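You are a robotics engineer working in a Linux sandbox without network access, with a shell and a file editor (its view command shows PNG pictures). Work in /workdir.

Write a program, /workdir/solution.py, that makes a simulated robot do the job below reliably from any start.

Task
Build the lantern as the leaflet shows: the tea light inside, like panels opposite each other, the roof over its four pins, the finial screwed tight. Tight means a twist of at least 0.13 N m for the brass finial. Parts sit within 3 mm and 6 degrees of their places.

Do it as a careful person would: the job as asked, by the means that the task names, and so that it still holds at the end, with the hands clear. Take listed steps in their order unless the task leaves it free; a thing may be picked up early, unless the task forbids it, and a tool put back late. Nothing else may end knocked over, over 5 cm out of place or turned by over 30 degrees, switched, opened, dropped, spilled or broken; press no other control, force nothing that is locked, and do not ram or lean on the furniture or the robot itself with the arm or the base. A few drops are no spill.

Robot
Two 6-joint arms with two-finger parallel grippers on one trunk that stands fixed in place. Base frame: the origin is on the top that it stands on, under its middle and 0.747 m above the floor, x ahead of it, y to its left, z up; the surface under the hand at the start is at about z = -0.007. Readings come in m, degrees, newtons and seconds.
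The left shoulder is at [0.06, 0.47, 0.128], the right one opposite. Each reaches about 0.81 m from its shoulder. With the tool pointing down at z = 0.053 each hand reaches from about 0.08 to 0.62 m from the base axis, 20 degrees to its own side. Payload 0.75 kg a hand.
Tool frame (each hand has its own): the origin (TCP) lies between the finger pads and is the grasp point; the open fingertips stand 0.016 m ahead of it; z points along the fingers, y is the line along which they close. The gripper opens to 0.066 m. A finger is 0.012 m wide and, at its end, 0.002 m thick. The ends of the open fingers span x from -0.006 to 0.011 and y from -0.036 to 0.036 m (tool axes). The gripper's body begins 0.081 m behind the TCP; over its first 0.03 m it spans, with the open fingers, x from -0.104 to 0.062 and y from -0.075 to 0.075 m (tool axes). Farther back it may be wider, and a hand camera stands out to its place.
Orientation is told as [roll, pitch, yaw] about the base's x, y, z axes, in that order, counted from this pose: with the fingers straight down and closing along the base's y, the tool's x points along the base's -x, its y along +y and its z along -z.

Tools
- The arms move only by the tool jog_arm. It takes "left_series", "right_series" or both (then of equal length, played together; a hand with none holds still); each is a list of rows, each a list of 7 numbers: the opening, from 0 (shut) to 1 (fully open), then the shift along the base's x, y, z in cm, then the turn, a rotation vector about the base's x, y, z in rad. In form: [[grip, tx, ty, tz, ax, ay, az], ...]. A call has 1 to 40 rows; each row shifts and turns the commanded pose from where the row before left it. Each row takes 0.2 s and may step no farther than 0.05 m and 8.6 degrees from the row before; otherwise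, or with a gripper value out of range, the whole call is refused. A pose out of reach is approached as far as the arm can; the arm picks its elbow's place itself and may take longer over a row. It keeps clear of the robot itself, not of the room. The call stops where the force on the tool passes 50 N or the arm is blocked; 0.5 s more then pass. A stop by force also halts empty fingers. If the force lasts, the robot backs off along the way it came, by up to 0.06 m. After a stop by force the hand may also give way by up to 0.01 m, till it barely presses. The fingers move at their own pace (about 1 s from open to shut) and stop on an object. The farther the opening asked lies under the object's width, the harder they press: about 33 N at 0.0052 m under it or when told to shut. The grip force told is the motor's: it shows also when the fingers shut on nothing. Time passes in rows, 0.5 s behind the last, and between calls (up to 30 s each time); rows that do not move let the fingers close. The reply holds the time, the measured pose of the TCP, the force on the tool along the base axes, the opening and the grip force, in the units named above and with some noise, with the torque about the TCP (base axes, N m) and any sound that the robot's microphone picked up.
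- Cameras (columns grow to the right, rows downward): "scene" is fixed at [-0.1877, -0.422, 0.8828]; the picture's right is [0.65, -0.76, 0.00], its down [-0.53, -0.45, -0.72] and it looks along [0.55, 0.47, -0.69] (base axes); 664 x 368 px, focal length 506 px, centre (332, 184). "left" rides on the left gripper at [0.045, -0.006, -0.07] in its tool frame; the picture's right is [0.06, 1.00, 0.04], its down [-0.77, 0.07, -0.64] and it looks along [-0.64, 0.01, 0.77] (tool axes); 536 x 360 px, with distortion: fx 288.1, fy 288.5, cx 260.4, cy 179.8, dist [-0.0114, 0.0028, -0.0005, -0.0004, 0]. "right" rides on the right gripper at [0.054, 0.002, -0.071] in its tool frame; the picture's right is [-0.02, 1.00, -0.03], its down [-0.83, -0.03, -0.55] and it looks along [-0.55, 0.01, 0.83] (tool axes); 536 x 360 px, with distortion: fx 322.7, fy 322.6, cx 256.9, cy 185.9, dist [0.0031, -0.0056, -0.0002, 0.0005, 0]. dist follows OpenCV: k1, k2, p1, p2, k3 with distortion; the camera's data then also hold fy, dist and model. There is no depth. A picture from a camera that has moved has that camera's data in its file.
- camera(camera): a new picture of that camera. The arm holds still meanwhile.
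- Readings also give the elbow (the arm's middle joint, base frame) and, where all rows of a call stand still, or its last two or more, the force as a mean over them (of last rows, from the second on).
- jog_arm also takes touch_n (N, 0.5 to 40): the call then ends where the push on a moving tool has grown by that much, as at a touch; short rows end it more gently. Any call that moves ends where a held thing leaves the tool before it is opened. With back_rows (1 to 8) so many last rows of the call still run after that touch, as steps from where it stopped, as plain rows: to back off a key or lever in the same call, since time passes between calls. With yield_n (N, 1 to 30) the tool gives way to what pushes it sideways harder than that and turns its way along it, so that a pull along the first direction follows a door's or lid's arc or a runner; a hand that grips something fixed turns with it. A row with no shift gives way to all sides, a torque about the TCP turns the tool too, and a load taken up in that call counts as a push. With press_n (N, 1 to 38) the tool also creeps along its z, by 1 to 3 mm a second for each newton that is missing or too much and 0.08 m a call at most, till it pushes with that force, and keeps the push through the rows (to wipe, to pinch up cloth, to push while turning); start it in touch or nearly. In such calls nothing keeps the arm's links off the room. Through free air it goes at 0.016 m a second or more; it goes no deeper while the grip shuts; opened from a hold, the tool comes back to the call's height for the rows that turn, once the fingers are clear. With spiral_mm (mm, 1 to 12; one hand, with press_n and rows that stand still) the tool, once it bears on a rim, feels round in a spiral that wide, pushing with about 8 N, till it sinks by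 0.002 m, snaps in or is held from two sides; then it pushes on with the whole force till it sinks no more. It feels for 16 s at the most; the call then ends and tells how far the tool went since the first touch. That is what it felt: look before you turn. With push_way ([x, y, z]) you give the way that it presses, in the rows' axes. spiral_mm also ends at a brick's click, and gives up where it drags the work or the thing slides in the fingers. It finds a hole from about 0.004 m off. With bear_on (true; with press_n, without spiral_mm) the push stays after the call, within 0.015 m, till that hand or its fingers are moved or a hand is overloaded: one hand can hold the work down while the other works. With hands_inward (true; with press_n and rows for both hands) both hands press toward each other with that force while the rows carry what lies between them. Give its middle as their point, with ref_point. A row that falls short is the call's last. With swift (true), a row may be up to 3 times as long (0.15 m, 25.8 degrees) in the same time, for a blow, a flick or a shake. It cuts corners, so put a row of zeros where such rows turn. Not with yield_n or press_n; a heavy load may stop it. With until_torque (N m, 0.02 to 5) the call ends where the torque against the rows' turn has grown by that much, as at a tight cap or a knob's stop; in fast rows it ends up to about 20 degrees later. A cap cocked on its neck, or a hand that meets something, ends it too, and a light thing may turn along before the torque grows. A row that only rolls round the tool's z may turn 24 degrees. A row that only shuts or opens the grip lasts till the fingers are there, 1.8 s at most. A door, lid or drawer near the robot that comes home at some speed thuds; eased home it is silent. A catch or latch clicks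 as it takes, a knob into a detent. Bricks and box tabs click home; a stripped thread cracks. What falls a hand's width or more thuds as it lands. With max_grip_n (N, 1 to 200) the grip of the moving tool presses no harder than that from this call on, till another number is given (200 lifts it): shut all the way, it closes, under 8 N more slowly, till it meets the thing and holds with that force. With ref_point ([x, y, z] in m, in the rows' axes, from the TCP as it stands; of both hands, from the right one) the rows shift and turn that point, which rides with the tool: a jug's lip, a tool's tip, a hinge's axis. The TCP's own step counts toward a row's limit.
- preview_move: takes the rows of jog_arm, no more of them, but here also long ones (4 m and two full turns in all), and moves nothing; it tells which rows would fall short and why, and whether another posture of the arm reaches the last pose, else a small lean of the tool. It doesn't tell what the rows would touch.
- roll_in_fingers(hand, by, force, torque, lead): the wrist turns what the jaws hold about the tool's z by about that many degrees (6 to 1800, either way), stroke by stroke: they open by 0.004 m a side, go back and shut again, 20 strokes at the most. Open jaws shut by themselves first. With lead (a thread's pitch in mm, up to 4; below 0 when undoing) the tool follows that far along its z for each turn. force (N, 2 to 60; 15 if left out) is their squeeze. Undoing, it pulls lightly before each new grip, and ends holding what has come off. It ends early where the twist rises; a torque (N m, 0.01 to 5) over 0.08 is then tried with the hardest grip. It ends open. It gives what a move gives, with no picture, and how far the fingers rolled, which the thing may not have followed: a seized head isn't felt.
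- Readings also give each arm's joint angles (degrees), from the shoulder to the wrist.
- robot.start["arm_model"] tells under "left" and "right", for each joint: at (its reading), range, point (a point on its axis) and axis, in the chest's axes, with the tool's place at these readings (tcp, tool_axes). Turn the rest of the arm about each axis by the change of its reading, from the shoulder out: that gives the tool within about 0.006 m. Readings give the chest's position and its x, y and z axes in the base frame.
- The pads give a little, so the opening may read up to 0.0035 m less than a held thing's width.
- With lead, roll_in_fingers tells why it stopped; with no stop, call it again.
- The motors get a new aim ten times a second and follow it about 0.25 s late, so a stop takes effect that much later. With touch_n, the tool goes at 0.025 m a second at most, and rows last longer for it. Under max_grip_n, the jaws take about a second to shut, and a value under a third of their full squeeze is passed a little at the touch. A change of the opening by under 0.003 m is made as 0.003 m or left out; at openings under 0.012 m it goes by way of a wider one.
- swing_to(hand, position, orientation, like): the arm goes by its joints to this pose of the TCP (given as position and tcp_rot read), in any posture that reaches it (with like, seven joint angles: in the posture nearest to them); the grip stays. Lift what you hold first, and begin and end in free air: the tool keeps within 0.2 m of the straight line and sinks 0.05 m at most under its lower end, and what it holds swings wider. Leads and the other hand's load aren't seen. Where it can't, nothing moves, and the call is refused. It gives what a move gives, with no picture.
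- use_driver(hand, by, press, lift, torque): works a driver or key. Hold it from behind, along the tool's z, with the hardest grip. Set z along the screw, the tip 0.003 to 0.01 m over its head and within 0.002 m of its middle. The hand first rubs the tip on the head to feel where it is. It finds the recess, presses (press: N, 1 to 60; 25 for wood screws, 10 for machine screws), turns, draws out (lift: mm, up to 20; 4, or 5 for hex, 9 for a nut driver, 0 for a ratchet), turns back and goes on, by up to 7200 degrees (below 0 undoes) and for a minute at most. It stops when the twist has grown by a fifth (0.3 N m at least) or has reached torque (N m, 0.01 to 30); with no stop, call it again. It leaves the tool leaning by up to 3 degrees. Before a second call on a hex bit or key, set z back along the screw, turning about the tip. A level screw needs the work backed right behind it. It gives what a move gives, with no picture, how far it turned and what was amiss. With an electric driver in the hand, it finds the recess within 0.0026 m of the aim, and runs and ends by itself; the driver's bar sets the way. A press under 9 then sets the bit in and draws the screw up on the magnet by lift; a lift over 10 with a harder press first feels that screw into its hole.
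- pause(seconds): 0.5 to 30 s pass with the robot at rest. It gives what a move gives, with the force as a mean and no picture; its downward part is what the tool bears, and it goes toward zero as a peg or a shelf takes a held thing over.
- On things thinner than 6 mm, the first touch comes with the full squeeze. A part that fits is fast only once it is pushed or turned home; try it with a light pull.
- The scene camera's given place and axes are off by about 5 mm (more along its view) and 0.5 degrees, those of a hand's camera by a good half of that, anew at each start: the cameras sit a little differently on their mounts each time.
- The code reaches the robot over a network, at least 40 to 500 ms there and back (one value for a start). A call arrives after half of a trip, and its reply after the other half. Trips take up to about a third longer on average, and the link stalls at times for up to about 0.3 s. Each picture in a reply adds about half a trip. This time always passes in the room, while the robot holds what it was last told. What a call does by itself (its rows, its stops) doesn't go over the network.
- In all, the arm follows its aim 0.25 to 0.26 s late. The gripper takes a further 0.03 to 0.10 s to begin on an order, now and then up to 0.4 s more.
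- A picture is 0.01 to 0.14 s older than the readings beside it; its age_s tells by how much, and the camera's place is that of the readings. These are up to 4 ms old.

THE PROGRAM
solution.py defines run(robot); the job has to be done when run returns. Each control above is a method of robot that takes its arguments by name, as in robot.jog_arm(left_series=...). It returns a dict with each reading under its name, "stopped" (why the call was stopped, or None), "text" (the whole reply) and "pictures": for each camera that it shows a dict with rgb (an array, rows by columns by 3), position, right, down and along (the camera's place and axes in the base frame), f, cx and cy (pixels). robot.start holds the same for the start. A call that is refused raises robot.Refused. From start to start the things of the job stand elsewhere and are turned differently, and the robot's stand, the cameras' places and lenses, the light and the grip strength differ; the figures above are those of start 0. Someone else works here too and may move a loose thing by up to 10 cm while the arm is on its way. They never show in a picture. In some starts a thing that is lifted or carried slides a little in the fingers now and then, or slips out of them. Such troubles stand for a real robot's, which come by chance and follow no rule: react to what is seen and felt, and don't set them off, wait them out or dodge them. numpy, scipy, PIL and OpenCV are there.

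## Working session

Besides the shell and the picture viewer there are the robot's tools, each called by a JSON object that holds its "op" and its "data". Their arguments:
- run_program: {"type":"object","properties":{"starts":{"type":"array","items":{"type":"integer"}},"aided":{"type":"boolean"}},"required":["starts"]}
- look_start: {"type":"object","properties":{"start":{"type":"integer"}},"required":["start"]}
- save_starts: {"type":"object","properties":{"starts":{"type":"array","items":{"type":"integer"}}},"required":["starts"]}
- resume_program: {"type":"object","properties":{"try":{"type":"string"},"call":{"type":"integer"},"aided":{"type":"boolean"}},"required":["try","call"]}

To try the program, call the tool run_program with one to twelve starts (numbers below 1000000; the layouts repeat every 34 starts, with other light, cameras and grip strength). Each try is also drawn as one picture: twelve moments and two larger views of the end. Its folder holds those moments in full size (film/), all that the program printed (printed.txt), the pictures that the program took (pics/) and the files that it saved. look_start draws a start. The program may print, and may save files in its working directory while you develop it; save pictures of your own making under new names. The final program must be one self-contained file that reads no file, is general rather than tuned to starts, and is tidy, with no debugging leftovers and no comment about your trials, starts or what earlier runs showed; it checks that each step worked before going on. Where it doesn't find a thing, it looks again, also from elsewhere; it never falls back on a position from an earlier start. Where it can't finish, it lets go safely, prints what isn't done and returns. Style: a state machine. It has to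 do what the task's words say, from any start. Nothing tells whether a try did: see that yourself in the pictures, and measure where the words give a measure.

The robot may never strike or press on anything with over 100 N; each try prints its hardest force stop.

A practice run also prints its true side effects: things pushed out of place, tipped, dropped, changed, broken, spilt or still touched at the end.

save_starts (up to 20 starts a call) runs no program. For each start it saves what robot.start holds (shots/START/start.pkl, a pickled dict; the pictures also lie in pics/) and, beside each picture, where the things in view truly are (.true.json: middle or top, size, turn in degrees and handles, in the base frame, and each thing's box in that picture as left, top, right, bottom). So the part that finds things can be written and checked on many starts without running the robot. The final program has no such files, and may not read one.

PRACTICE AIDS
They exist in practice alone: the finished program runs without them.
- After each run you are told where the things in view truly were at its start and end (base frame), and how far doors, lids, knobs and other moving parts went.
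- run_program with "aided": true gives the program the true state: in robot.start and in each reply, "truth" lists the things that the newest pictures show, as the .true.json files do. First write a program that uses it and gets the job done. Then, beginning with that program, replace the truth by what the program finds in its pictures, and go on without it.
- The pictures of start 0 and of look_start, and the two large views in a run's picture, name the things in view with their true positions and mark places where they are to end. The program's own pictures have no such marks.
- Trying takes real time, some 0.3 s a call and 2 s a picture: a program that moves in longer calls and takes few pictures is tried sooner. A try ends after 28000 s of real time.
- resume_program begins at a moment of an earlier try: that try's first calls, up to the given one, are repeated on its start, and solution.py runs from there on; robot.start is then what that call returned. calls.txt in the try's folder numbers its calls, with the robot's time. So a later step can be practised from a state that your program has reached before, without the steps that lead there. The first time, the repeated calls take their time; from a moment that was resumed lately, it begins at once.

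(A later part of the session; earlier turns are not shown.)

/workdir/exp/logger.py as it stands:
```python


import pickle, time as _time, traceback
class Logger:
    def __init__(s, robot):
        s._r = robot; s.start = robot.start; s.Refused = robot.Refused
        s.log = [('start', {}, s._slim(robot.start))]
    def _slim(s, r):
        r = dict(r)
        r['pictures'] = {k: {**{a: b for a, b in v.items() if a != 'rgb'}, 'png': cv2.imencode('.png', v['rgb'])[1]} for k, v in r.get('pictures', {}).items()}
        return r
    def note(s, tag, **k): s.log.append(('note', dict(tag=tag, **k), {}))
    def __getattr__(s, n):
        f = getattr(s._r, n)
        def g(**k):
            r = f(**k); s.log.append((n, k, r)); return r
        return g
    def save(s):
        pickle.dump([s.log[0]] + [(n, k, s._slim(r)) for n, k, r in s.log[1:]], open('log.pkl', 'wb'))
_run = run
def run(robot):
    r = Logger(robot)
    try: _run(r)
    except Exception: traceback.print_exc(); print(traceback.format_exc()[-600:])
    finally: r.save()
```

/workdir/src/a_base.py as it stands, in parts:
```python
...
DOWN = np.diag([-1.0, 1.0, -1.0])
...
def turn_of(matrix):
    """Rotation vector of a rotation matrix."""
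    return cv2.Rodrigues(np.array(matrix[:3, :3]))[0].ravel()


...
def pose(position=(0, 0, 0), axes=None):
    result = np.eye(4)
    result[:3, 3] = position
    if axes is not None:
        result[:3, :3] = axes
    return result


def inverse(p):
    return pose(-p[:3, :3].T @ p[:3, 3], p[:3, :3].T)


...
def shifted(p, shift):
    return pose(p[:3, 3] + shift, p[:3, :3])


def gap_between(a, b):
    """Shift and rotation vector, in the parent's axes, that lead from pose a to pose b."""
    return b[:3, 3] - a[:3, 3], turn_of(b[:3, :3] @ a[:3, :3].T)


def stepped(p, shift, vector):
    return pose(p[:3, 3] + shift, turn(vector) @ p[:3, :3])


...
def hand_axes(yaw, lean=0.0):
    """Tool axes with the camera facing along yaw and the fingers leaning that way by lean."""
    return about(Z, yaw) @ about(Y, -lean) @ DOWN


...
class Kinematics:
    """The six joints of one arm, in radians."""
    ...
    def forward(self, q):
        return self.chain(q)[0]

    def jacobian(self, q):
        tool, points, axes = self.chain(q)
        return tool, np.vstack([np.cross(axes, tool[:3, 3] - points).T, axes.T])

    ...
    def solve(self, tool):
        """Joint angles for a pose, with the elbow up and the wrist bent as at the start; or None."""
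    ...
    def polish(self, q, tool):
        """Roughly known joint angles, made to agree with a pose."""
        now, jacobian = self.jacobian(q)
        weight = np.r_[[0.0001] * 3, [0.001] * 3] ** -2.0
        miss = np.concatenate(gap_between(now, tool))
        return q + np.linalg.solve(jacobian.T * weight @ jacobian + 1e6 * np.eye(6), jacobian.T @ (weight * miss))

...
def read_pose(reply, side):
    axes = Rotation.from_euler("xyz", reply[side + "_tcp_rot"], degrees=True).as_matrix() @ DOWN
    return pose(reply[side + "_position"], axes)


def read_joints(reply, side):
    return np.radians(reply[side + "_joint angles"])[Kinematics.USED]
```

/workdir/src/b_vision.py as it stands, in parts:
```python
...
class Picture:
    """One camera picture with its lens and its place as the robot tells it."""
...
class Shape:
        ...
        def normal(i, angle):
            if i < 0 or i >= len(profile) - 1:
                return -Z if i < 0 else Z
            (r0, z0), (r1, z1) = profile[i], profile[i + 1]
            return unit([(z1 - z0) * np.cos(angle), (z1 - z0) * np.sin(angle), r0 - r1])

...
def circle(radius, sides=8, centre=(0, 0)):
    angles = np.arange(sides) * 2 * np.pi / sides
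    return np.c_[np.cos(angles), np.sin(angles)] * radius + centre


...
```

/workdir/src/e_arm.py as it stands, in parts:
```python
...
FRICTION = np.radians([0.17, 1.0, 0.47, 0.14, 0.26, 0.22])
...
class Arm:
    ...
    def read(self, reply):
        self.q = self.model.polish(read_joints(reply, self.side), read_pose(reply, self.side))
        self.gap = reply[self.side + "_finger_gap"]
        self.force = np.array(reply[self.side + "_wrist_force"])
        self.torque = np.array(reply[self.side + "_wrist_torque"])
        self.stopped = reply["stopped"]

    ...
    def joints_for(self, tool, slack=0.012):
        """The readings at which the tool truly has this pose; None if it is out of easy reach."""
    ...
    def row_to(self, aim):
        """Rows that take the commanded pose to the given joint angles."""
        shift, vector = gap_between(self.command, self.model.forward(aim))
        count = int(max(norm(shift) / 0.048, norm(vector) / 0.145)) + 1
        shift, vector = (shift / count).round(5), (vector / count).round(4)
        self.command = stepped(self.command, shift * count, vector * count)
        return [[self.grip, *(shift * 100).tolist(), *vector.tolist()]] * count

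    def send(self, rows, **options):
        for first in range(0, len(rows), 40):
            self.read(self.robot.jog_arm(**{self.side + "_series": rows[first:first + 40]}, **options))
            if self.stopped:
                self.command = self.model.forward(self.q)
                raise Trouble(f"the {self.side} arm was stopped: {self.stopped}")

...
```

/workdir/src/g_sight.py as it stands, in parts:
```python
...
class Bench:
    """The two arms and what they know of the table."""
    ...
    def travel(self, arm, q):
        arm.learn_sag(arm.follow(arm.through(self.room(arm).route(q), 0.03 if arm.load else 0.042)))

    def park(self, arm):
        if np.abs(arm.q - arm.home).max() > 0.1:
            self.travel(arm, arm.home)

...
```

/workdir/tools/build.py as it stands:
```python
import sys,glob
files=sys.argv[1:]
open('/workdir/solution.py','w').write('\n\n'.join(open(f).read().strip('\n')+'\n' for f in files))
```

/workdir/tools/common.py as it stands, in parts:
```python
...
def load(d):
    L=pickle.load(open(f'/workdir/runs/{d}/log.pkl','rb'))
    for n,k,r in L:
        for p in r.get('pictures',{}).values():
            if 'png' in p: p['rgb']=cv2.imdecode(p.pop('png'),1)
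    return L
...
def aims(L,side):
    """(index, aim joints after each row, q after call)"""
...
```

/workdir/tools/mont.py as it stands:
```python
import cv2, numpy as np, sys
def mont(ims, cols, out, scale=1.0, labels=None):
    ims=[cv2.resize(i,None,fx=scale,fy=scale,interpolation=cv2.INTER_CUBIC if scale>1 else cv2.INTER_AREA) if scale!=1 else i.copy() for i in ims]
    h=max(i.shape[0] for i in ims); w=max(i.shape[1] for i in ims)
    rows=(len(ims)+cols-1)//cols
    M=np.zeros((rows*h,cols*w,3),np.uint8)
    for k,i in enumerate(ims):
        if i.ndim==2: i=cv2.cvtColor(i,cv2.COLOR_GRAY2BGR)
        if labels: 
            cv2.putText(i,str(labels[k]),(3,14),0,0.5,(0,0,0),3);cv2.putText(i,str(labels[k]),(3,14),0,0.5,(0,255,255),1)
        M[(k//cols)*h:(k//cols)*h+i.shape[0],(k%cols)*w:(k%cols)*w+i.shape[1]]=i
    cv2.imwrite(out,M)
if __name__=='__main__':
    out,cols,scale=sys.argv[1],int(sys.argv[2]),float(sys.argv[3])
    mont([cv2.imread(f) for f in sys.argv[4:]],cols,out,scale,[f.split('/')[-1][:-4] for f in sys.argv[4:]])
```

```bash
cd /workdir && cat > /tmp/t.py <<'E'
exec(open('/workdir/tools/common.py').read())
for d in ['006_start0','006_start10']:
    L=load(d); O=aims(L,'left')
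    i0=[i for i,(n,k,r) in enumerate(L) if n=='note'][0]
    O=[o for o in O if o[0]>i0][:14]
    pq=None
    for i,A,q,r in O:
        if pq is not None: print(i,len(A),'daim',np.degrees(A[-1]-pa),'dq',np.degrees(q-pq),'q-aim',np.degrees(q-A[-1]))
        pq,pa=q,A[-1]
    S=L[0][2];K=Kinematics(S,'left');last=S;c=0
    for n,k,r in L:
        if 'left_position' in r: last=r
        if 'left' in r.get('pictures',{}) and c<30:
            c+=1
            if c%4!=1: continue
            T=read_pose(last,'left');q=K.polish(read_joints(last,'left'),T)
            m=inverse(T)@Picture(r['pictures']['left']).told
            print(m[:3,3]*1000,np.degrees(turn_of(m)),'fk',np.concatenate(gap_between(K.forward(q),T))*1000,np.degrees(q-read_joints(last,'left')))
E
python3 /tmp/t.py
```

```text
165 4 daim [-0.58 -3.52 -0.24 -0.51  0.56 -0.2 ] dq [-0.16 -1.32 -0.49 -0.68  0.47 -0.18] q-aim [-0.07  2.24  0.13  0.66  0.59 -0.16]
166 3 daim [-0.08 -0.2   1.19  0.73 -0.95 -0.02] dq [-0.08 -0.3   0.54  0.72 -0.74 -0.26] q-aim [-0.07  2.13 -0.52  0.65  0.8  -0.4 ]
167 3 daim [ 0.    2.11 -1.24 -0.56  0.83  0.68] dq [-0.08 -0.03 -0.08 -0.14  0.08  0.24] q-aim [-0.15 -0.01  0.64  1.07  0.05 -0.84]
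168 3 daim [ 0.42  0.14 -0.22 -0.14  0.24 -0.  ] dq [ 0.12  0.06 -0.52 -0.28  0.73  0.46] q-aim [-0.46 -0.09  0.34  0.93  0.54 -0.38]
169 3 daim [-0.38  0.08  1.24  0.42 -1.02 -0.9 ] dq [ 0.02  0.02  0.48  0.03 -0.92 -0.3 ] q-aim [-0.06 -0.15 -0.42  0.54  0.64  0.22]
170 3 daim [-0.26  0.32 -1.48  0.16  1.1  -0.34] dq [-0.33  0.4  -0.76  0.39  1.02 -0.71] q-aim [-0.13 -0.07  0.3   0.78  0.56 -0.15]
171 3 daim [ 0.4  -2.08  1.16 -0.51 -0.96  0.81] dq [ 0.09 -0.02  0.34 -0.24 -0.57  0.38] q-aim [-0.44  1.99 -0.52  1.05  0.95 -0.58]
172 3 daim [-0.36 -0.06 -1.05  0.    0.65 -0.01] dq [-0.01  0.01 -0.18 -0.08  0.17  0.03] q-aim [-0.09  2.06  0.36  0.96  0.47 -0.54]
173 3 daim [ 0.   -0.07  1.    0.36 -0.56 -0.47] dq [ 0.01 -0.14  0.33  0.31 -0.4  -0.31] q-aim [-0.09  1.99 -0.31  0.91  0.64 -0.39]
174 3 daim [-0.02  2.07 -1.2  -0.5   0.87  0.71] dq [-0.08 -0.01 -0.37 -0.31  0.56  0.45] q-aim [-0.15 -0.1   0.52  1.1   0.33 -0.64]
175 3 daim [-0.02 -2.07  1.26  0.4  -0.76 -0.73] dq [ 0.02 -0.01  0.17  0.01 -0.17 -0.16] q-aim [-0.11  1.96 -0.56  0.71  0.92 -0.07]
176 2 daim [-0.04 -0.06  0.15  0.12 -0.08 -0.14] dq [0. 0. 0. 0. 0. 0.] q-aim [-0.06  2.02 -0.71  0.59  0.99  0.06]
177 2 daim [-0.04 -0.06  0.15  0.11 -0.07 -0.13] dq [-0.15 -0.03  0.42  0.38 -0.21 -0.3 ] q-aim [-0.17  2.05 -0.44  0.85  0.85 -0.11]
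[ 45.31  -5.03 -70.23] [-30.16 -31.74  82.06] fk [-0.01 -0.   -0.03  0.17 -0.53  0.33] [-0.01  0.03  0.03 -0.02 -0.02  0.02]
[ 45.41  -5.1  -70.16] [-30.17 -31.55  82.15] fk [-0.02  0.01 -0.   -0.12  0.03  0.4 ] [ 0.   -0.01  0.02  0.01  0.01  0.02]
[ 45.34  -5.19 -70.3 ] [-30.07 -31.49  82.13] fk [ 0.   -0.   -0.01 -0.27 -0.36 -0.13] [ 0.    0.01 -0.   -0.01 -0.02  0.01]
[ 44.95  -4.93 -69.97] [-30.04 -31.52  82.09] fk [ 0.02  0.    0.    0.25 -0.16 -0.42] [-0.02  0.   -0.   -0.03 -0.01 -0.03]
[ 45.25  -5.28 -69.77] [-29.93 -31.59  82.11] fk [ 0.   -0.    0.02  0.33  0.67 -0.55] [ 0.03 -0.01 -0.    0.02  0.03 -0.02]
[ 44.99  -5.01 -69.94] [-30.02 -31.6   82.09] fk [ 0.01  0.01 -0.   -0.35 -0.34 -1.18] [ 0.02 -0.02 -0.02 -0.03 -0.01 -0.05]
[ 45.13  -4.68 -69.93] [-30.16 -31.74  82.07] fk [-0.01 -0.03  0.02  0.77 -0.07  0.78] [ 0.03  0.   -0.02  0.01  0.02  0.04]
[ 45.29  -5.43 -69.92] [-29.97 -31.73  82.07] fk [ 0.01 -0.    0.    0.29 -0.33  0.04] [-0.02  0.   -0.   -0.03 -0.   -0.01]
111 4 daim [-1.83 -3.41 -0.16  0.44  0.54 -1.57] dq [-1.71 -1.68 -0.13  0.71  0.33 -1.91] q-aim [-0.31  1.83  0.26  0.64  0.59 -0.48]
112 3 daim [ 0.56  2.26 -0.02 -0.56 -0.83  0.78] dq [ 0.26  0.32 -0.   -0.32 -0.71  0.52] q-aim [-0.61 -0.12  0.28  0.88  0.71 -0.74]
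113 3 daim [-0.38 -2.05 -0.02  0.32  0.93 -0.62] dq [-0.15 -0.13  0.01  0.22  1.   -0.42] q-aim [-0.39  1.81  0.31  0.77  0.79 -0.54]
114 3 daim [ 0.45  2.07 -0.03 -0.45 -1.12  0.68] dq [ 0.37  0.12  0.01 -0.32 -1.03  0.5 ] q-aim [-0.47 -0.13  0.35  0.9   0.88 -0.72]
115 3 daim [-0.6  -2.05 -0.04  0.42  0.95 -0.69] dq [-0.31 -0.4  -0.02  0.19  0.32 -0.22] q-aim [-0.18  1.51  0.37  0.67  0.24 -0.25]
116 3 daim [-0.18  2.61 -0.34  0.02  0.24 -0.26] dq [-0.03  0.63 -0.08 -0.1   0.29  0.02] q-aim [-0.04 -0.46  0.62  0.56  0.29  0.03]
117 3 daim [-0.15 -2.02 -0.25  0.12 -0.56 -0.28] dq [-0.27 -0.24  0.07  0.29 -0.38 -0.6 ] q-aim [-0.17  1.32  0.95  0.73  0.47 -0.29]
118 3 daim [ 0.46  2.22 -0.32 -0.45  0.85  0.75] dq [ 0.2   0.3  -0.09 -0.28  0.54  0.42] q-aim [-0.43 -0.6   1.19  0.9   0.16 -0.62]
119 3 daim [-0.42 -2.08 -0.24  0.39 -0.72 -0.54] dq [-0.25 -0.13 -0.4   0.21 -0.25 -0.52] q-aim [-0.26  1.35  1.03  0.73  0.63 -0.6 ]
120 3 daim [ 0.51  2.04  1.1  -0.39  0.57  0.86] dq [ 0.2   0.55  0.02 -0.29  0.71  0.52] q-aim [-0.57 -0.14 -0.05  0.83  0.78 -0.95]
121 3 daim [-0.48 -2.64  0.31  0.5  -1.18 -0.66] dq [-0.01 -1.2   0.4   0.12 -1.29  0.16] q-aim [-0.1   1.3   0.04  0.45  0.67 -0.13]
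122 3 daim [-0.13  2.56 -1.03  0.1   1.16 -0.38] dq [-0.21  0.9  -0.19  0.35  0.83 -0.6 ] q-aim [-0.17 -0.36  0.88  0.7   0.33 -0.34]
123 3 daim [ 0.42 -2.34  1.04 -0.53 -0.71  0.66] dq [ 0.2  -0.56  0.2  -0.37 -0.35  0.51] q-aim [-0.39  1.43  0.04  0.85  0.7  -0.49]
[ 48.44   1.01 -72.57] [-25.46 -21.35  79.42] fk [-0.03 -0.03  0.03  0.18 -0.34  0.72] [ 0.02 -0.06 -0.05  0.01 -0.    0.04]
[ 49.04   0.86 -72.65] [-25.41 -21.4   79.41] fk [-0.01  0.02  0.01  0.31  0.17  0.3 ] [-0.02 -0.02  0.02 -0.01  0.04  0.02]
[ 48.85   0.95 -72.45] [-25.41 -21.43  79.37] fk [ 0.02 -0.01  0.02  0.29  0.08  0.01] [-0.01 -0.03 -0.05 -0.   -0.01  0.01]
[ 48.67   0.83 -72.38] [-25.5  -21.38  79.39] fk [-0.03 -0.02  0.01  0.03  0.19  0.41] [ 0.06 -0.03 -0.02  0.04  0.01  0.02]
[ 48.8    0.68 -72.37] [-25.5  -21.32  79.34] fk [ 0.    0.03  0.03  0.14  0.16 -0.37] [-0.01 -0.06 -0.02 -0.01  0.02 -0.01]
[ 48.87   0.73 -72.68] [-25.48 -21.37  79.32] fk [-0.    0.01  0.03  0.72  0.5   0.13] [-0.02 -0.01  0.01 -0.    0.05 -0.01]
[ 48.87   0.75 -72.55] [-25.38 -21.32  79.36] fk [ 0.01  0.01  0.03  0.15  0.06 -0.11] [-0.03 -0.06 -0.03 -0.02  0.01 -0.01]
[ 49.     1.01 -72.56] [-25.56 -21.32  79.36] fk [ 0.01  0.03 -0.   -0.62  0.26 -0.34] [-0.03 -0.03 -0.    0.01 -0.   -0.01]
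```

```bash
cd /workdir && cat > exp/e3.py <<'E'
def run(robot):
    B=Bench(robot); a=B.left
    B.park(B.right)
    B.travel(a,a.joints_for(pose((0.3,0.05,0.21),hand_axes(-90,25))))
    aim=a.model.solve(a.command)
    for j in range(6):
        robot.note('joint',j=j)
        st=np.radians([.04,.12,.08,.06,.06,.06][j])
        for d in [1]*20+[-1]*26:
            aim[j]+=d*st
            a.send(a.row_to(aim))
E
python3 tools/build.py src/*.py exp/e3.py exp/logger.py
```

```text
(no output)
```

{"op": "run_program", "data": {"starts": [10], "aided": true}}

```text
start 10: the program ran to its end; ended at 260 s after 278 calls; force stops 0; side effects: none; picture: runs/007_start10/film.png
truly, at the start (base frame, m): battery tea light middle [0.276, -0.167, 0.023], turned -163.0 degrees; fir panel middle [0.316, 0.394, 0.052], turned 78.0 degrees; fir panel middle [0.282, 0.278, 0.052], turned -85.0 degrees; star panel middle [0.395, 0.42, 0.052], turned 94.0 degrees; star panel middle [0.404, 0.284, 0.052], turned -87.0 degrees; lantern roof middle [0.424, -0.197, 0.026], turned -76.0 degrees; brass finial middle [0.212, 0.114, 0.018], turned -142.0 degrees; beeswax candle middle [0.427, -0.458, 0.05], turned -101.0 degrees; beeswax candle middle [0.427, -0.51, 0.05], turned -100.0 degrees; beeswax candle middle [0.427, -0.405, 0.051], turned -94.0 degrees; beeswax candle middle [0.427, -0.353, 0.051], turned -84.0 degrees; advent ring middle [0.353, -0.686, 0.02], turned -91.0 degrees; advent board middle [0.348, -0.688, 0.011], turned -90.0 degrees; advent leaflet middle [0.612, -0.676, 0.13], turned -90.0 degrees; lantern frame middle [0.348, 0.119, 0.064], turned -90.0 degrees; lantern board middle [0.348, 0.119, 0.007], turned -90.0 degrees
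truly, at the end (base frame, m): battery tea light middle [0.276, -0.167, 0.023], turned -163.0 degrees; fir panel middle [0.316, 0.394, 0.052], turned 78.0 degrees; fir panel middle [0.282, 0.278, 0.052], turned -85.0 degrees; star panel middle [0.395, 0.42, 0.052], turned 94.0 degrees; star panel middle [0.404, 0.284, 0.052], turned -87.0 degrees; lantern roof middle [0.424, -0.197, 0.026], turned -76.0 degrees; brass finial middle [0.212, 0.114, 0.018], turned -142.0 degrees; lantern frame middle [0.348, 0.119, 0.064], turned -90.0 degrees; lantern board middle [0.348, 0.119, 0.007], turned -90.0 degrees; brass candle cup middle [0.275, -0.406, 0.022], turned -91.0 degrees; brass candle cup middle [0.337, -0.408, 0.022], turned -88.0 degrees; brass candle cup middle [0.294, -0.489, 0.022], turned -96.0 degrees; beeswax candle middle [0.427, -0.406, 0.051], turned -101.0 degrees; brass candle cup middle [0.344, -0.494, 0.021], turned -91.0 degrees; beeswax candle middle [0.428, -0.458, 0.051], turned -104.0 degrees; beeswax candle middle [0.428, -0.353, 0.051], turned -81.0 degrees
```

```bash
cd /workdir && cat > /tmp/t.py <<'E'
exec(open('/workdir/tools/common.py').read())
np.set_printoptions(linewidth=250)
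L=load('007_start10'); O=aims(L,'left')
N=[i for i,(n,k,r) in enumerate(L) if n=='note']+[1e9]
for j in range(6):
    oo=[o for o in O if N[j]<o[0]<N[j+1]]
    q=np.degrees([o[2] for o in oo]);A=np.degrees([o[1][-1] for o in oo])
    print(j,'aim',((A-A[0])[:,j]*100).round().astype(int)); print('  q  ',((q-A[0])[:,j]*100).round().astype(int)); print('  ptp',np.ptp(q,axis=0))
E
python3 /tmp/t.py
```

```text
0 aim [  0   4   8  12  16  20  24  28  32  36  40  44  48  52  56  60  64  68  72  76  72  68  64  60  56  52  48  44  40  36  32  28  24  20  16  12   8   4   0  -4  -8 -12 -16 -20 -24 -28]
  q   [-21 -18 -17 -17 -18 -15 -15  -1   2   2   2   2  15  16  16  16  23  31  39  49  49  49  49  48  48  41  34  23  22  22   9   8   8   8  -7  -7 -22 -24 -24 -37 -48 -50 -50 -51 -51 -52]
  ptp [1.01 0.6  0.27 0.61 0.37 0.91]
1 aim [  0  12  24  36  48  60  72  84  96 108 120 132 144 156 168 180 192 204 216 228 216 204 192 180 168 156 144 132 120 108  96  84  72  60  48  36  24  12   0 -12 -24 -36 -48 -60 -72 -84]
  q   [  6   6  14  15  16  20  57  56  58  59 103 104 121 125 144 152 153 176 199 197 197 199 198 199 199 202 202 202 203 196 196 196 199 199 199 199 199 177 177 178 162 141 138 136 123  97]
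  ptp [0.19 1.96 0.11 0.32 0.51 0.29]
2 aim [  0   8  16  24  32  40  48  56  64  72  80  88  96 104 112 120 128 136 144 152 144 136 128 120 112 104  96  88  80  72  64  56  48  40  32  24  16   8   0  -8 -17 -24 -32 -40 -48 -56]
  q   [ 37  37  36  36  47  51  51  74  74  89  91 105 105 124 124 124 144 155 160 161 162 161 161 161 162 162 162 162 145 145 145 142 142 142 119  84  83  80  80  73  73  70  46  39  39  35]
  ptp [0.11 0.19 1.28 0.04 0.34 0.23]
3 aim [  0   6  12  19  24  31  36  43  48  54  60  66  72  78  85  91  96 103 108 114 108 103  96  91  85  78  72  66  60  54  48  43  36  31  24  19  12   6   0  -6 -11 -18 -23 -29 -35 -41]
  q   [ 85  85  85  85  85  86  86 123 128 125 125 125 125 125 162 162 165 162 162 165 165 165 165 165 165 165 165 165 165 165 118 116 116 116 116 116 116 116  78  78  78  78  78  78  78  76]
  ptp [0.14 0.07 0.56 0.89 0.6  0.22]
4 aim [  0   6  13  18  24  30  36  42  48  54  60  66  72  78  84  91  96 103 108 114 108 103  96  91  84  78  72  66  60  54  48  42  36  30  24  18  13   6   0  -6 -12 -17 -23 -29 -35 -41]
  q   [  3  33  30  30   3   3   1  18  18  18  19  19  21  21  21 111 115 112 112 112 112 112 112 115 115 115 115 115 115 115  42  42  41  41  41  41  41  41  52  12   8   8   8   8   8   8]
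  ptp [0.23 0.1  0.2  0.35 1.14 0.47]
5 aim [  0   5  12  17  24  30  36  42  48  54  59  66  72  78  84  90  95 102 108 113 108 102  95  90  84  78  72  66  59  54  48  42  36  30  24  17  12   5   0  -6 -12 -19 -24 -30 -36 -42]
  q   [-83 -83 -83 -60 -60 -50 -50 -50 -50 -50 -41 -33   1  18  18  18  18  18  18  18  18  18  18  18  18  18  19  19  19  19  19 -21 -21 -21 -21 -21 -21 -21 -72 -82 -82 -82 -82 -82 -82 -82]
  ptp [0.06 0.03 0.04 0.22 0.13 1.02]
```

```bash
cd /workdir && cat > /tmp/t.py <<'E'
exec(open('/workdir/tools/common.py').read())
np.set_printoptions(linewidth=250)
L=load('007_start10'); O=aims(L,'left');K=Kinematics(L[0][2],'left')
N=[i for i,(n,k,r) in enumerate(L) if n=='note']+[1e9]
for j in [0,3,4,5]:
    oo=[o for o in O if N[j]<o[0]<N[j+1]]
    q=np.degrees([o[2] for o in oo]);A=np.degrees([o[1][-1] for o in oo])
    tau=np.array([K.jacobian(o[2])[1].T@np.r_[o[3]['left_wrist_force'],o[3]['left_wrist_torque']] for o in oo])
    print('J',j+1); k0=0
    for k in range(1,len(oo)+1):
        if k==len(oo) or np.abs(q[k]-q[k-1]).max()>.1:
            print('%2d-%2d aim %4.0f'%(k0,k-1,(A[k0,j]-A[0,j])*100),((q[k0:k].mean(0)-A[0])*100).round().astype(int),(tau[k0:k].mean(0)*100).round().astype(int)); k0=k
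print(O[5][3]['text'])
E
python3 /tmp/t.py
```

```text
J 1
 0- 0 aim    0 [-21 -41   8  32  52  -4] [  -9 -186 -173   12  -34   -3]
 1- 1 aim    4 [-18 -40  33  32  41  -2] [ -67 -135 -127  -13  -25    1]
 2- 3 aim    8 [-17 -37  35  71  30 -43] [ -19 -181 -184   14  -46    0]
 4- 6 aim   16 [-16 -21  33  73  29 -55] [ -6 -68 -18  -4  16  -4]
 7-11 aim   28 [  2 -11  34  72  29 -44] [ 13 -19 100  -9  81  -1]
12-15 aim   48 [ 16 -13  33  71  30 -35] [-20 -73 -58   2  -7  -1]
16-18 aim   64 [ 31   6  34  71  59 -35] [ 16  52 248 -21 157   1]
19-19 aim   76 [ 49   8  35  68  57 -35] [ 35  21 180  -1 128   5]
20-25 aim   72 [ 47  18  33  67  59 -38] [ 55  44 225  -3 149   2]
26-26 aim   48 [ 34  17  31  67  65 -57] [ 94  79 283  -1 176  -1]
27-29 aim   44 [ 22  17  31  71  56 -48] [ 42   9 118  -5  86  -4]
30-33 aim   32 [  8  12  35  72  61 -47] [ 44  41 174 -13 107  -5]
34-35 aim   16 [ -7  17  31  79  56 -51] [ 19 -16  86  -8  74  -2]
36-38 aim    8 [-23  17  30  86  58 -65] [ 57  26 135  -2  89  -2]
39-39 aim   -4 [-37  17  31  89  57 -77] [ 14  16 138 -15  91   1]
40-40 aim   -8 [-48  18  32  92  57 -93] [13 18 41 -4 18 -2]
41-44 aim  -12 [-50  18  31  62  57 -44] [  9 -60 -37  15  13   1]
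45-45 aim  -28 [-52  19  34  70  31 -57] [ -44 -106 -194    4  -89   -1]
J 4
 0- 6 aim    0 [-36 164  82  85  41 -57] [ -3 221 196 -26  44   1]
 7-13 aim   43 [-35 163  80 125  28 -75] [ -6 118  14 -11 -29  -1]
14-18 aim   85 [-48 161  66 163  50 -78] [ 37 201 170 -16  29   0]
19-29 aim  114 [-46 164  52 165  49 -76] [  9 162 139 -23  24  -1]
30-37 aim   48 [-44 162  36 116  68 -62] [-20 139  96 -19   4   0]
38-44 aim    0 [-45 160  37  78  12 -64] [ -79  -23 -294   14 -202    4]
45-45 aim  -41 [-44 159  49  76   9 -79] [ -51  -71 -339   28 -210    3]
J 5
 0- 0 aim    0 [-44 159  48 118   3 -78] [ -39  -71 -357   34 -222    1]
 1- 3 aim    6 [-44 156  48  84  31 -65] [ -57   54 -141   -2 -125    1]
 4- 5 aim   24 [-44 153  65  85   3 -68] [ -55  -13 -298   11 -204   -2]
 6- 6 aim   36 [-33 154  68  84   1 -58] [ -29   35 -121   -2 -117   -4]
 7- 9 aim   42 [-34 155  67  84  18 -58] [ -68   -5 -211   -3 -157   -1]
10-14 aim   60 [-21 152  66  84  20 -47] [ -15   21 -205   14 -165   -2]
15-29 aim   91 [-42 150  66 105 114 -93] [ 13 137 121 -16  27  -1]
30-37 aim   48 [-37 151  62  98  41 -72] [-27  72 -53   0 -69   1]
38-38 aim    0 [-37 153  57  98  52 -66] [  2 205 259 -29  90   3]
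39-45 aim   -6 [-38 152  62  97   8 -77] [ -48   61 -119   -4 -106    1]
J 6
 0- 2 aim    0 [-38 151  62  98  50 -83] [-39  81 -37 -10 -60   2]
 3-11 aim   17 [-39 151  63  96  47 -49] [-11 108  22  -5 -24   0]
12-12 aim   72 [-38 151  63  86  48   1] [-46  94  16 -16 -23   2]
13-30 aim   78 [-35 150  63  77  43  18] [-29  85 -51  -2 -68   1]
31-37 aim   42 [-34 150  62  85  40 -21] [  0 100  -4  -3 -45   0]
38-45 aim    0 [-35 149  63  98  38 -80] [-29  92 -23 -11 -53   0]
time: 10.3
left_position: [0.2962, 0.0502, 0.2033]
left_tcp_rot: [-1.2, -24.6, -90.2]
left_wrist_force: [-0.7, 1.4, 1.5]
left_wrist_torque: [0.07, -0.06, 0.02]
left_finger_gap: 0.0661
left_grasp_force: 0.0
left_joint angles: [54.5, 10.8, 0.0, 84.2, 16.4, 66.1, -40.2]
left_elbow: [0.1271, 0.3759, 0.411]
right_position: [0.2669, -0.4202, 0.2758]
right_tcp_rot: [0.3, -11.1, 15.2]
right_wrist_force: [6.1, 0.6, 4.1]
right_wrist_torque: [0.0, -0.23, -0.02]
right_finger_gap: 0.0661
right_grasp_force: 0.0
right_joint angles: [12.8, -34.1, 0.0, 112.2, 0.7, 90.9, -2.4]
right_elbow: [-0.056, -0.4959, 0.4099]
left joints allow a turn about the tool's z of: [130.0, -210.0]
chest position: [0.0001, -0.0, 0.1278]
chest axes: [[1.0, 0.0, 0.0], [0.0, 1.0, 0.0], [0.0, 0.0, 1.0]]
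```

```bash
cd /workdir && cat >> tools/common.py <<'E'
def plot(series,out,h=150,w=1800):
    ims=[]
    for name,ys in series:
        ys=np.atleast_2d(ys); im=np.full((h,w,3),255,np.uint8); lo,hi=np.nanmin(ys),np.nanmax(ys)
        for y,c in zip(ys,[(0,0,220),(0,150,0),(220,0,0),(0,0,0),(200,0,200),(0,160,200)]):
            p=np.c_[np.linspace(5,w-5,len(y)),(hi-y)/(hi-lo+1e-12)*(h-10)+5].astype(np.int32)
            cv2.polylines(im,[p],False,c,1,cv2.LINE_AA)
            for u in p: cv2.circle(im,tuple(u.tolist()),1,c,-1)
        cv2.putText(im,f'{name} {lo:.2f}..{hi:.2f}',(3,12),0,.45,(0,0,0)); im[-1]=0; ims.append(im)
    cv2.imwrite(out,np.vstack(ims))
E
cat > /tmp/t.py <<'E'
exec(open('/workdir/tools/common.py').read())
L=load('007_start10'); O=aims(L,'left')[1:];K=Kinematics(L[0][2],'left')
q=np.degrees([o[2] for o in O]);A=np.degrees([o[1][-1] for o in O])
F=np.array([o[3]['left_wrist_force'] for o in O]);T=np.array([o[3]['left_wrist_torque'] for o in O])
plot([(f'J{j+1}',[A[:,j],q[:,j]]) for j in range(6)]+[('F',F.T),('T',T.T)],'view/a.png',140)
E
python3 /tmp/t.py
```

```text
(no output)
```

View /workdir/view/a.png

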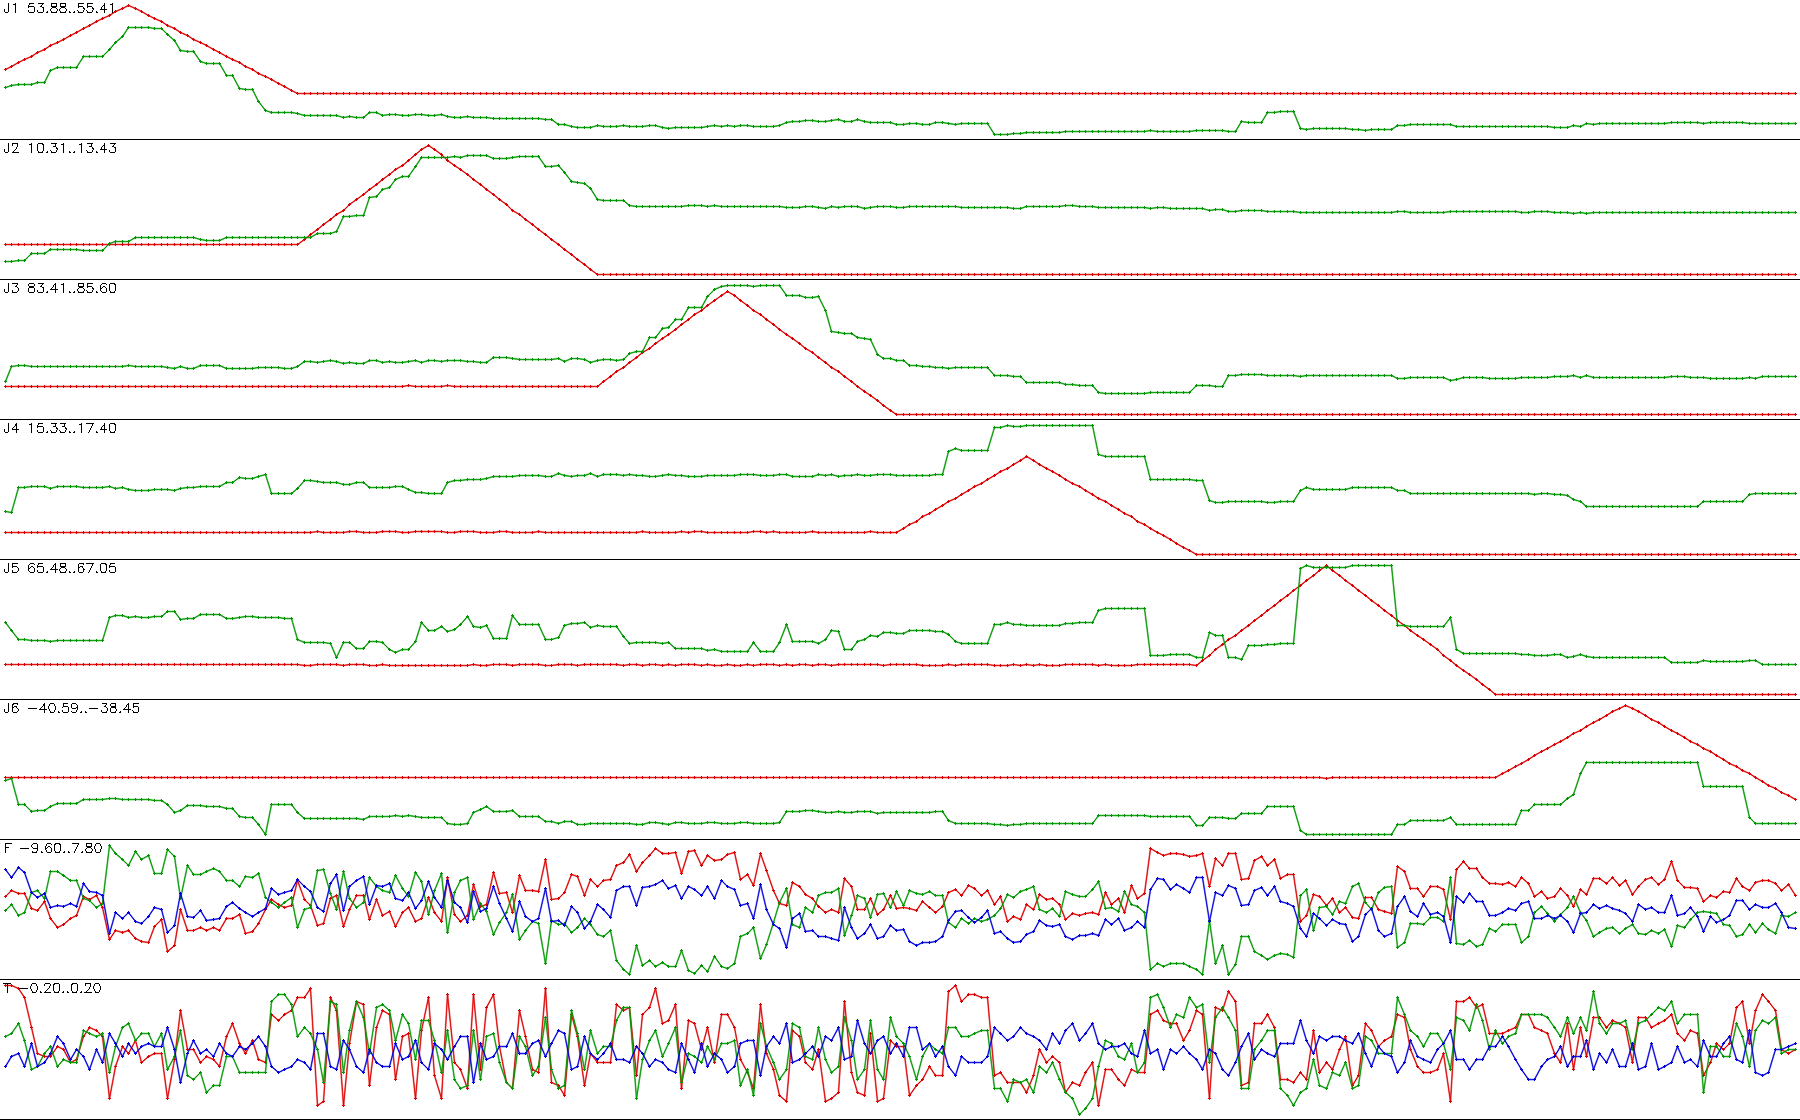

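```bash
cd /workdir && cat > /tmp/t.py <<'E'
exec(open('/workdir/tools/common.py').read())
L=load('007_start10'); O=aims(L,'left')[1:];K=Kinematics(L[0][2],'left')
q=np.array([o[2] for o in O]);A=np.array([o[1][-1] for o in O])
C=np.array([K.forward(a) for a in A]); Ji=np.linalg.inv(K.jacobian(A.mean(0))[1])
R0=Rotation.from_matrix(C[:,:3,:3]); D=Rotation.from_matrix(DOWN)
rnd=lambda x,s:np.round(x/s)*s
Q={'none':lambda R:R,
'eul1':lambda R:Rotation.from_euler('xyz',rnd((R*D).as_euler('xyz',degrees=True),1),degrees=True)*D,
'eul.5':lambda R:Rotation.from_euler('xyz',rnd((R*D).as_euler('xyz',degrees=True),.5),degrees=True)*D,
'eulr':lambda R:Rotation.from_euler('xyz',rnd((R*D).as_euler('xyz'),.01))*D,
'quat':lambda R:Rotation.from_quat(rnd(R.as_quat(),.01)),
'rv':lambda R:Rotation.from_rotvec(rnd(R.as_rotvec(),.01)),
'mat':lambda R:Rotation.from_matrix(rnd(R.as_matrix(),.01))}
rng=np.random.default_rng(0)
def sim(name,P,ps):
    aim=np.array([A+np.c_[rnd(C[:,:3,3]+p[:3],ps)-C[:,:3,3]-p[:3],(Q[name](Rotation.from_rotvec(p[3:6])*R0)*R0.inv()).as_rotvec()-p[3:6]]@Ji.T for p in P])
    f=FRICTION*np.exp(P[:,6:]);s=aim[:,0]+f*[-1,-1,1,-1,1,1];out=[]
    for k in range(len(A)): s=np.clip(s,aim[:,k]-f,aim[:,k]+f);out.append(s)
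    e=np.array(out)-q[:,None]
    return np.degrees(e.std(0))
for name in Q:
  for ps in [1e-7,.001]:
    sd=np.r_[[.0005]*3,[.01]*3,[.2]*6];P=rng.normal(0,1,(500,12))*sd
    for it in range(5):
        e=sim(name,P,ps);o=np.argsort((e**2).sum(1));best=e[o[0]];bp=P[o[0]]
        P=np.repeat(P[o[:20]],10,0);P[1:]+=rng.normal(0,1,(199,12))*sd*np.r_[[.15]*6,[.7]*6]
    print(name,ps,best*100,np.exp(bp[6:]))
E
python3 /tmp/t.py
```

```text
none 1e-07 [ 8.41 13.85 16.27 12.34 16.36 15.29] [0.36 0.82 0.58 0.66 0.86 0.53]
none 0.001 [ 8.82 11.8  13.2  11.68 15.98 13.48] [0.84 0.95 0.79 0.56 1.07 0.94]
eul1 1e-07 [10.47 14.51 23.31 23.72 28.53 25.58] [0.49 1.03 0.84 1.89 1.3  2.46]
eul1 0.001 [11.37 13.96 18.9  22.87 29.97 27.75] [1.06 1.08 0.97 1.47 2.07 1.33]
eul.5 1e-07 [ 7.71 12.7  21.   13.47 20.4  13.86] [0.7  0.95 0.66 1.48 1.04 1.9 ]
eul.5 0.001 [ 8.04 10.6  18.52 14.15 18.62 16.62] [0.49 0.99 0.95 1.1  1.25 1.38]
eulr 1e-07 [ 8.81 11.86 17.41 13.06 22.06 16.5 ] [1.06 0.98 0.71 1.21 1.06 0.94]
eulr 0.001 [ 7.73  9.53 13.91 15.37 24.51 13.54] [0.86 0.99 0.74 0.78 1.29 1.54]
quat 1e-07 [ 8.66 13.12 24.64 16.47 31.07 22.8 ] [1.17 1.08 1.   1.81 1.81 1.49]
quat 0.001 [ 7.74 13.66 23.01 17.83 33.74 19.56] [0.85 1.01 1.09 0.95 1.34 2.39]
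rv 1e-07 [ 9.16  9.74 18.27 14.72 19.33 14.23] [0.79 0.97 0.88 0.78 1.71 1.3 ]
rv 0.001 [ 9.05  9.27 13.41 12.91 18.74 13.87] [1.2  0.98 0.95 1.51 1.54 1.57]
mat 1e-07 [ 7.72 10.71 13.47 14.92 20.55 13.95] [0.77 0.91 0.55 1.05 0.89 1.48]
mat 0.001 [ 8.27 10.36 14.19 11.99 20.29 13.97] [1.03 0.92 0.62 1.16 1.51 0.8 ]
```

```bash
cd /workdir && cat > exp/e3.py <<'E'
def run(robot):
    B=Bench(robot); a=B.left
    B.park(B.right)
    B.travel(a,a.joints_for(pose((0.3,0.05,0.21),hand_axes(-90,25))))
    aim=a.model.solve(a.command)
    for mode in ['yield','touch','swing']:
      for j in [0,4]:
        st=np.radians([.04,.12,.08,.06,.08,.06][j])
        for d in [1]*16+[-1]*16:
            aim[j]+=d*st
            if mode=='swing':
                T=a.model.forward(aim)
                r=robot.swing_to(hand='left',position=T[:3,3].tolist(),orientation=Rotation.from_matrix(T[:3,:3]@DOWN).as_euler('xyz',degrees=True).tolist(),like=np.insert(np.degrees(aim),2,0).tolist())
                a.read(r)
            else: a.send(a.row_to(aim),**{mode+'_n':30})
            robot.note(mode,aim=aim.copy(),q=a.q,F=a.force,T=a.torque)
    print(r['text'][:300])
E
python3 tools/build.py src/*.py exp/e3.py exp/logger.py; cat > /tmp/t.py <<'E'
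exec(open('/workdir/tools/common.py').read())
L=load(sys.argv[1]); N=[k for n,k,r in L if n=='note']
q=np.degrees([k['q'] for k in N]);A=np.degrees([k['aim'] for k in N])
F=np.array([k['F'] for k in N]);T=np.array([k['T'] for k in N])
plot([(f'J{j+1}',[A[:,j],q[:,j]]) for j in range(6)]+[('F',F.T),('T',T.T)],'view/a.png',110,1400)
E
```

```text
(no output)
```

{"op": "run_program", "data": {"starts": [10], "aided": true}}

```text
start 10: the program ran to its end; ended at 183 s after 194 calls; force stops 0; side effects: none; picture: runs/008_start10/film.png
truly, at the start (base frame, m): battery tea light middle [0.276, -0.167, 0.023], turned -163.0 degrees; fir panel middle [0.316, 0.394, 0.052], turned 78.0 degrees; fir panel middle [0.282, 0.278, 0.052], turned -85.0 degrees; star panel middle [0.395, 0.42, 0.052], turned 94.0 degrees; star panel middle [0.404, 0.284, 0.052], turned -87.0 degrees; lantern roof middle [0.424, -0.197, 0.026], turned -76.0 degrees; brass finial middle [0.212, 0.114, 0.018], turned -142.0 degrees; beeswax candle middle [0.427, -0.458, 0.05], turned -101.0 degrees; beeswax candle middle [0.427, -0.51, 0.05], turned -100.0 degrees; beeswax candle middle [0.427, -0.405, 0.051], turned -94.0 degrees; beeswax candle middle [0.427, -0.353, 0.051], turned -84.0 degrees; advent ring middle [0.353, -0.686, 0.02], turned -91.0 degrees; advent board middle [0.348, -0.688, 0.011], turned -90.0 degrees; advent leaflet middle [0.612, -0.676, 0.13], turned -90.0 degrees; lantern frame middle [0.348, 0.119, 0.064], turned -90.0 degrees; lantern board middle [0.348, 0.119, 0.007], turned -90.0 degrees
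truly, at the end (base frame, m): battery tea light middle [0.276, -0.167, 0.023], turned -163.0 degrees; fir panel middle [0.316, 0.394, 0.052], turned 78.0 degrees; fir panel middle [0.282, 0.278, 0.052], turned -85.0 degrees; star panel middle [0.395, 0.42, 0.052], turned 94.0 degrees; star panel middle [0.404, 0.284, 0.052], turned -87.0 degrees; lantern roof middle [0.424, -0.197, 0.026], turned -76.0 degrees; brass finial middle [0.212, 0.114, 0.018], turned -142.0 degrees; lantern frame middle [0.348, 0.119, 0.064], turned -90.0 degrees; lantern board middle [0.348, 0.119, 0.007], turned -90.0 degrees; brass candle cup middle [0.275, -0.406, 0.022], turned -91.0 degrees; brass candle cup middle [0.337, -0.408, 0.022], turned -88.0 degrees; brass candle cup middle [0.294, -0.489, 0.022], turned -96.0 degrees; brass candle cup middle [0.344, -0.494, 0.021], turned -91.0 degrees; beeswax candle middle [0.428, -0.406, 0.051], turned -101.0 degrees; beeswax candle middle [0.428, -0.458, 0.051], turned -101.0 degrees; beeswax candle middle [0.427, -0.353, 0.051], turned -82.0 degrees
time: 182.5
left_position: [0.2979, 0.0513, 0.1954]
left_tcp_rot: [-1.1, -23.3, -90.0]
left_wrist_force: [-4.4, 7.6, -3.6]
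left_wrist_torque: [-0.14, -0.04, 0.02]
left_finger_gap: 0.0661
left_grasp_force: 0.1
left_joint angles: [54.6, 11.5, 0.0, 84.5, 15.5, 66.1, -39.8]
left_elbow: [0.129, 0.374, 0.
```

```bash
cd /workdir && python3 /tmp/t.py 008_start10
```

```text
(no output)
```

View /workdir/view/a.png

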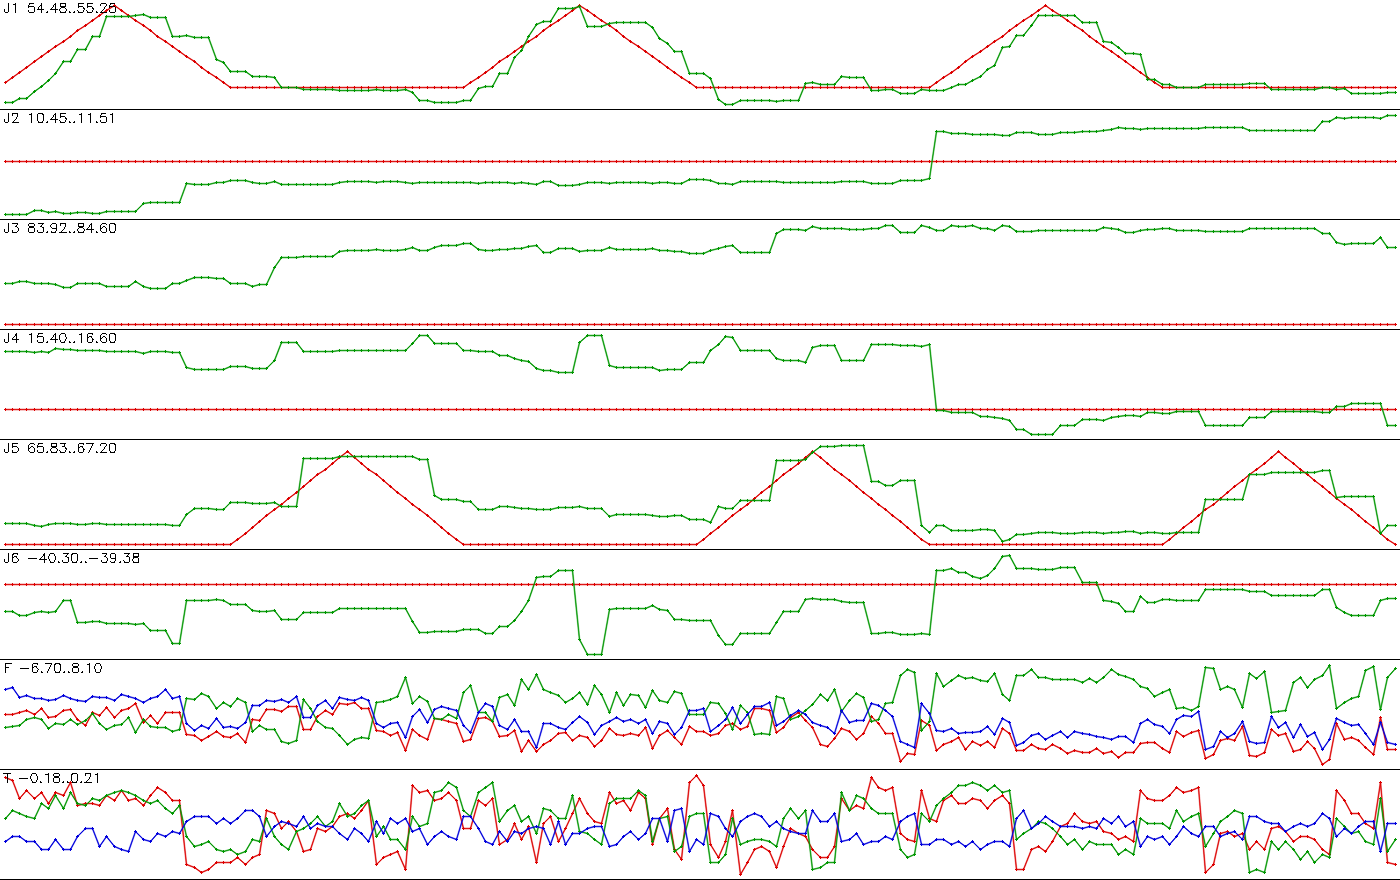

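```bash
cd /workdir && cat > exp/e3.py <<'E'
def run(robot):
    B=Bench(robot); a=B.left
    B.park(B.right)
    B.travel(a,a.joints_for(pose((0.3,0.05,0.21),hand_axes(-90,25))))
    T0=a.command
    for mode in ['same','x','rz','rx']:
        for k in range(12 if mode=='same' else 36):
            T={'same':T0,'x':shifted(T0,(k*.00012,0,0)),'rz':stepped(T0,np.zeros(3),Z*k*.001),'rx':stepped(T0,np.zeros(3),X*k*.001)}[mode]
            aim=a.model.solve(T); rows=[]
            for f in (1,1,.6,.3,.1,0): rows+=a.row_to(aim-f*np.radians([1.5,3.5,2.5,2,2,2]))
            a.send(rows)
            robot.note(mode,aim=aim.copy(),q=a.q,F=a.force,T=a.torque)
E
python3 tools/build.py src/*.py exp/e3.py exp/logger.py; cat > /tmp/t.py <<'E'
exec(open('/workdir/tools/common.py').read())
L=load(sys.argv[1]); N=[k for n,k,r in L if n=='note'];K=Kinematics(L[0][2],'left')
q=np.degrees([k['q'] for k in N]);A=np.degrees([k['aim'] for k in N])
q-=(q-A).mean(0)
T0=K.forward(np.radians(A[0]))
c=lambda Q:np.array([np.concatenate(gap_between(T0,K.forward(np.radians(x)))) for x in Q])*np.r_[[1000]*3,[57.3]*3]
cq,ca=c(q),c(A)
plot([(f'J{j+1}',[A[:,j],q[:,j]]) for j in range(6)]+[('x y z rx ry rz'.split()[j],[ca[:,j],cq[:,j]]) for j in range(6)],'view/a.png',85,1200)
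E
```

```text
(no output)
```

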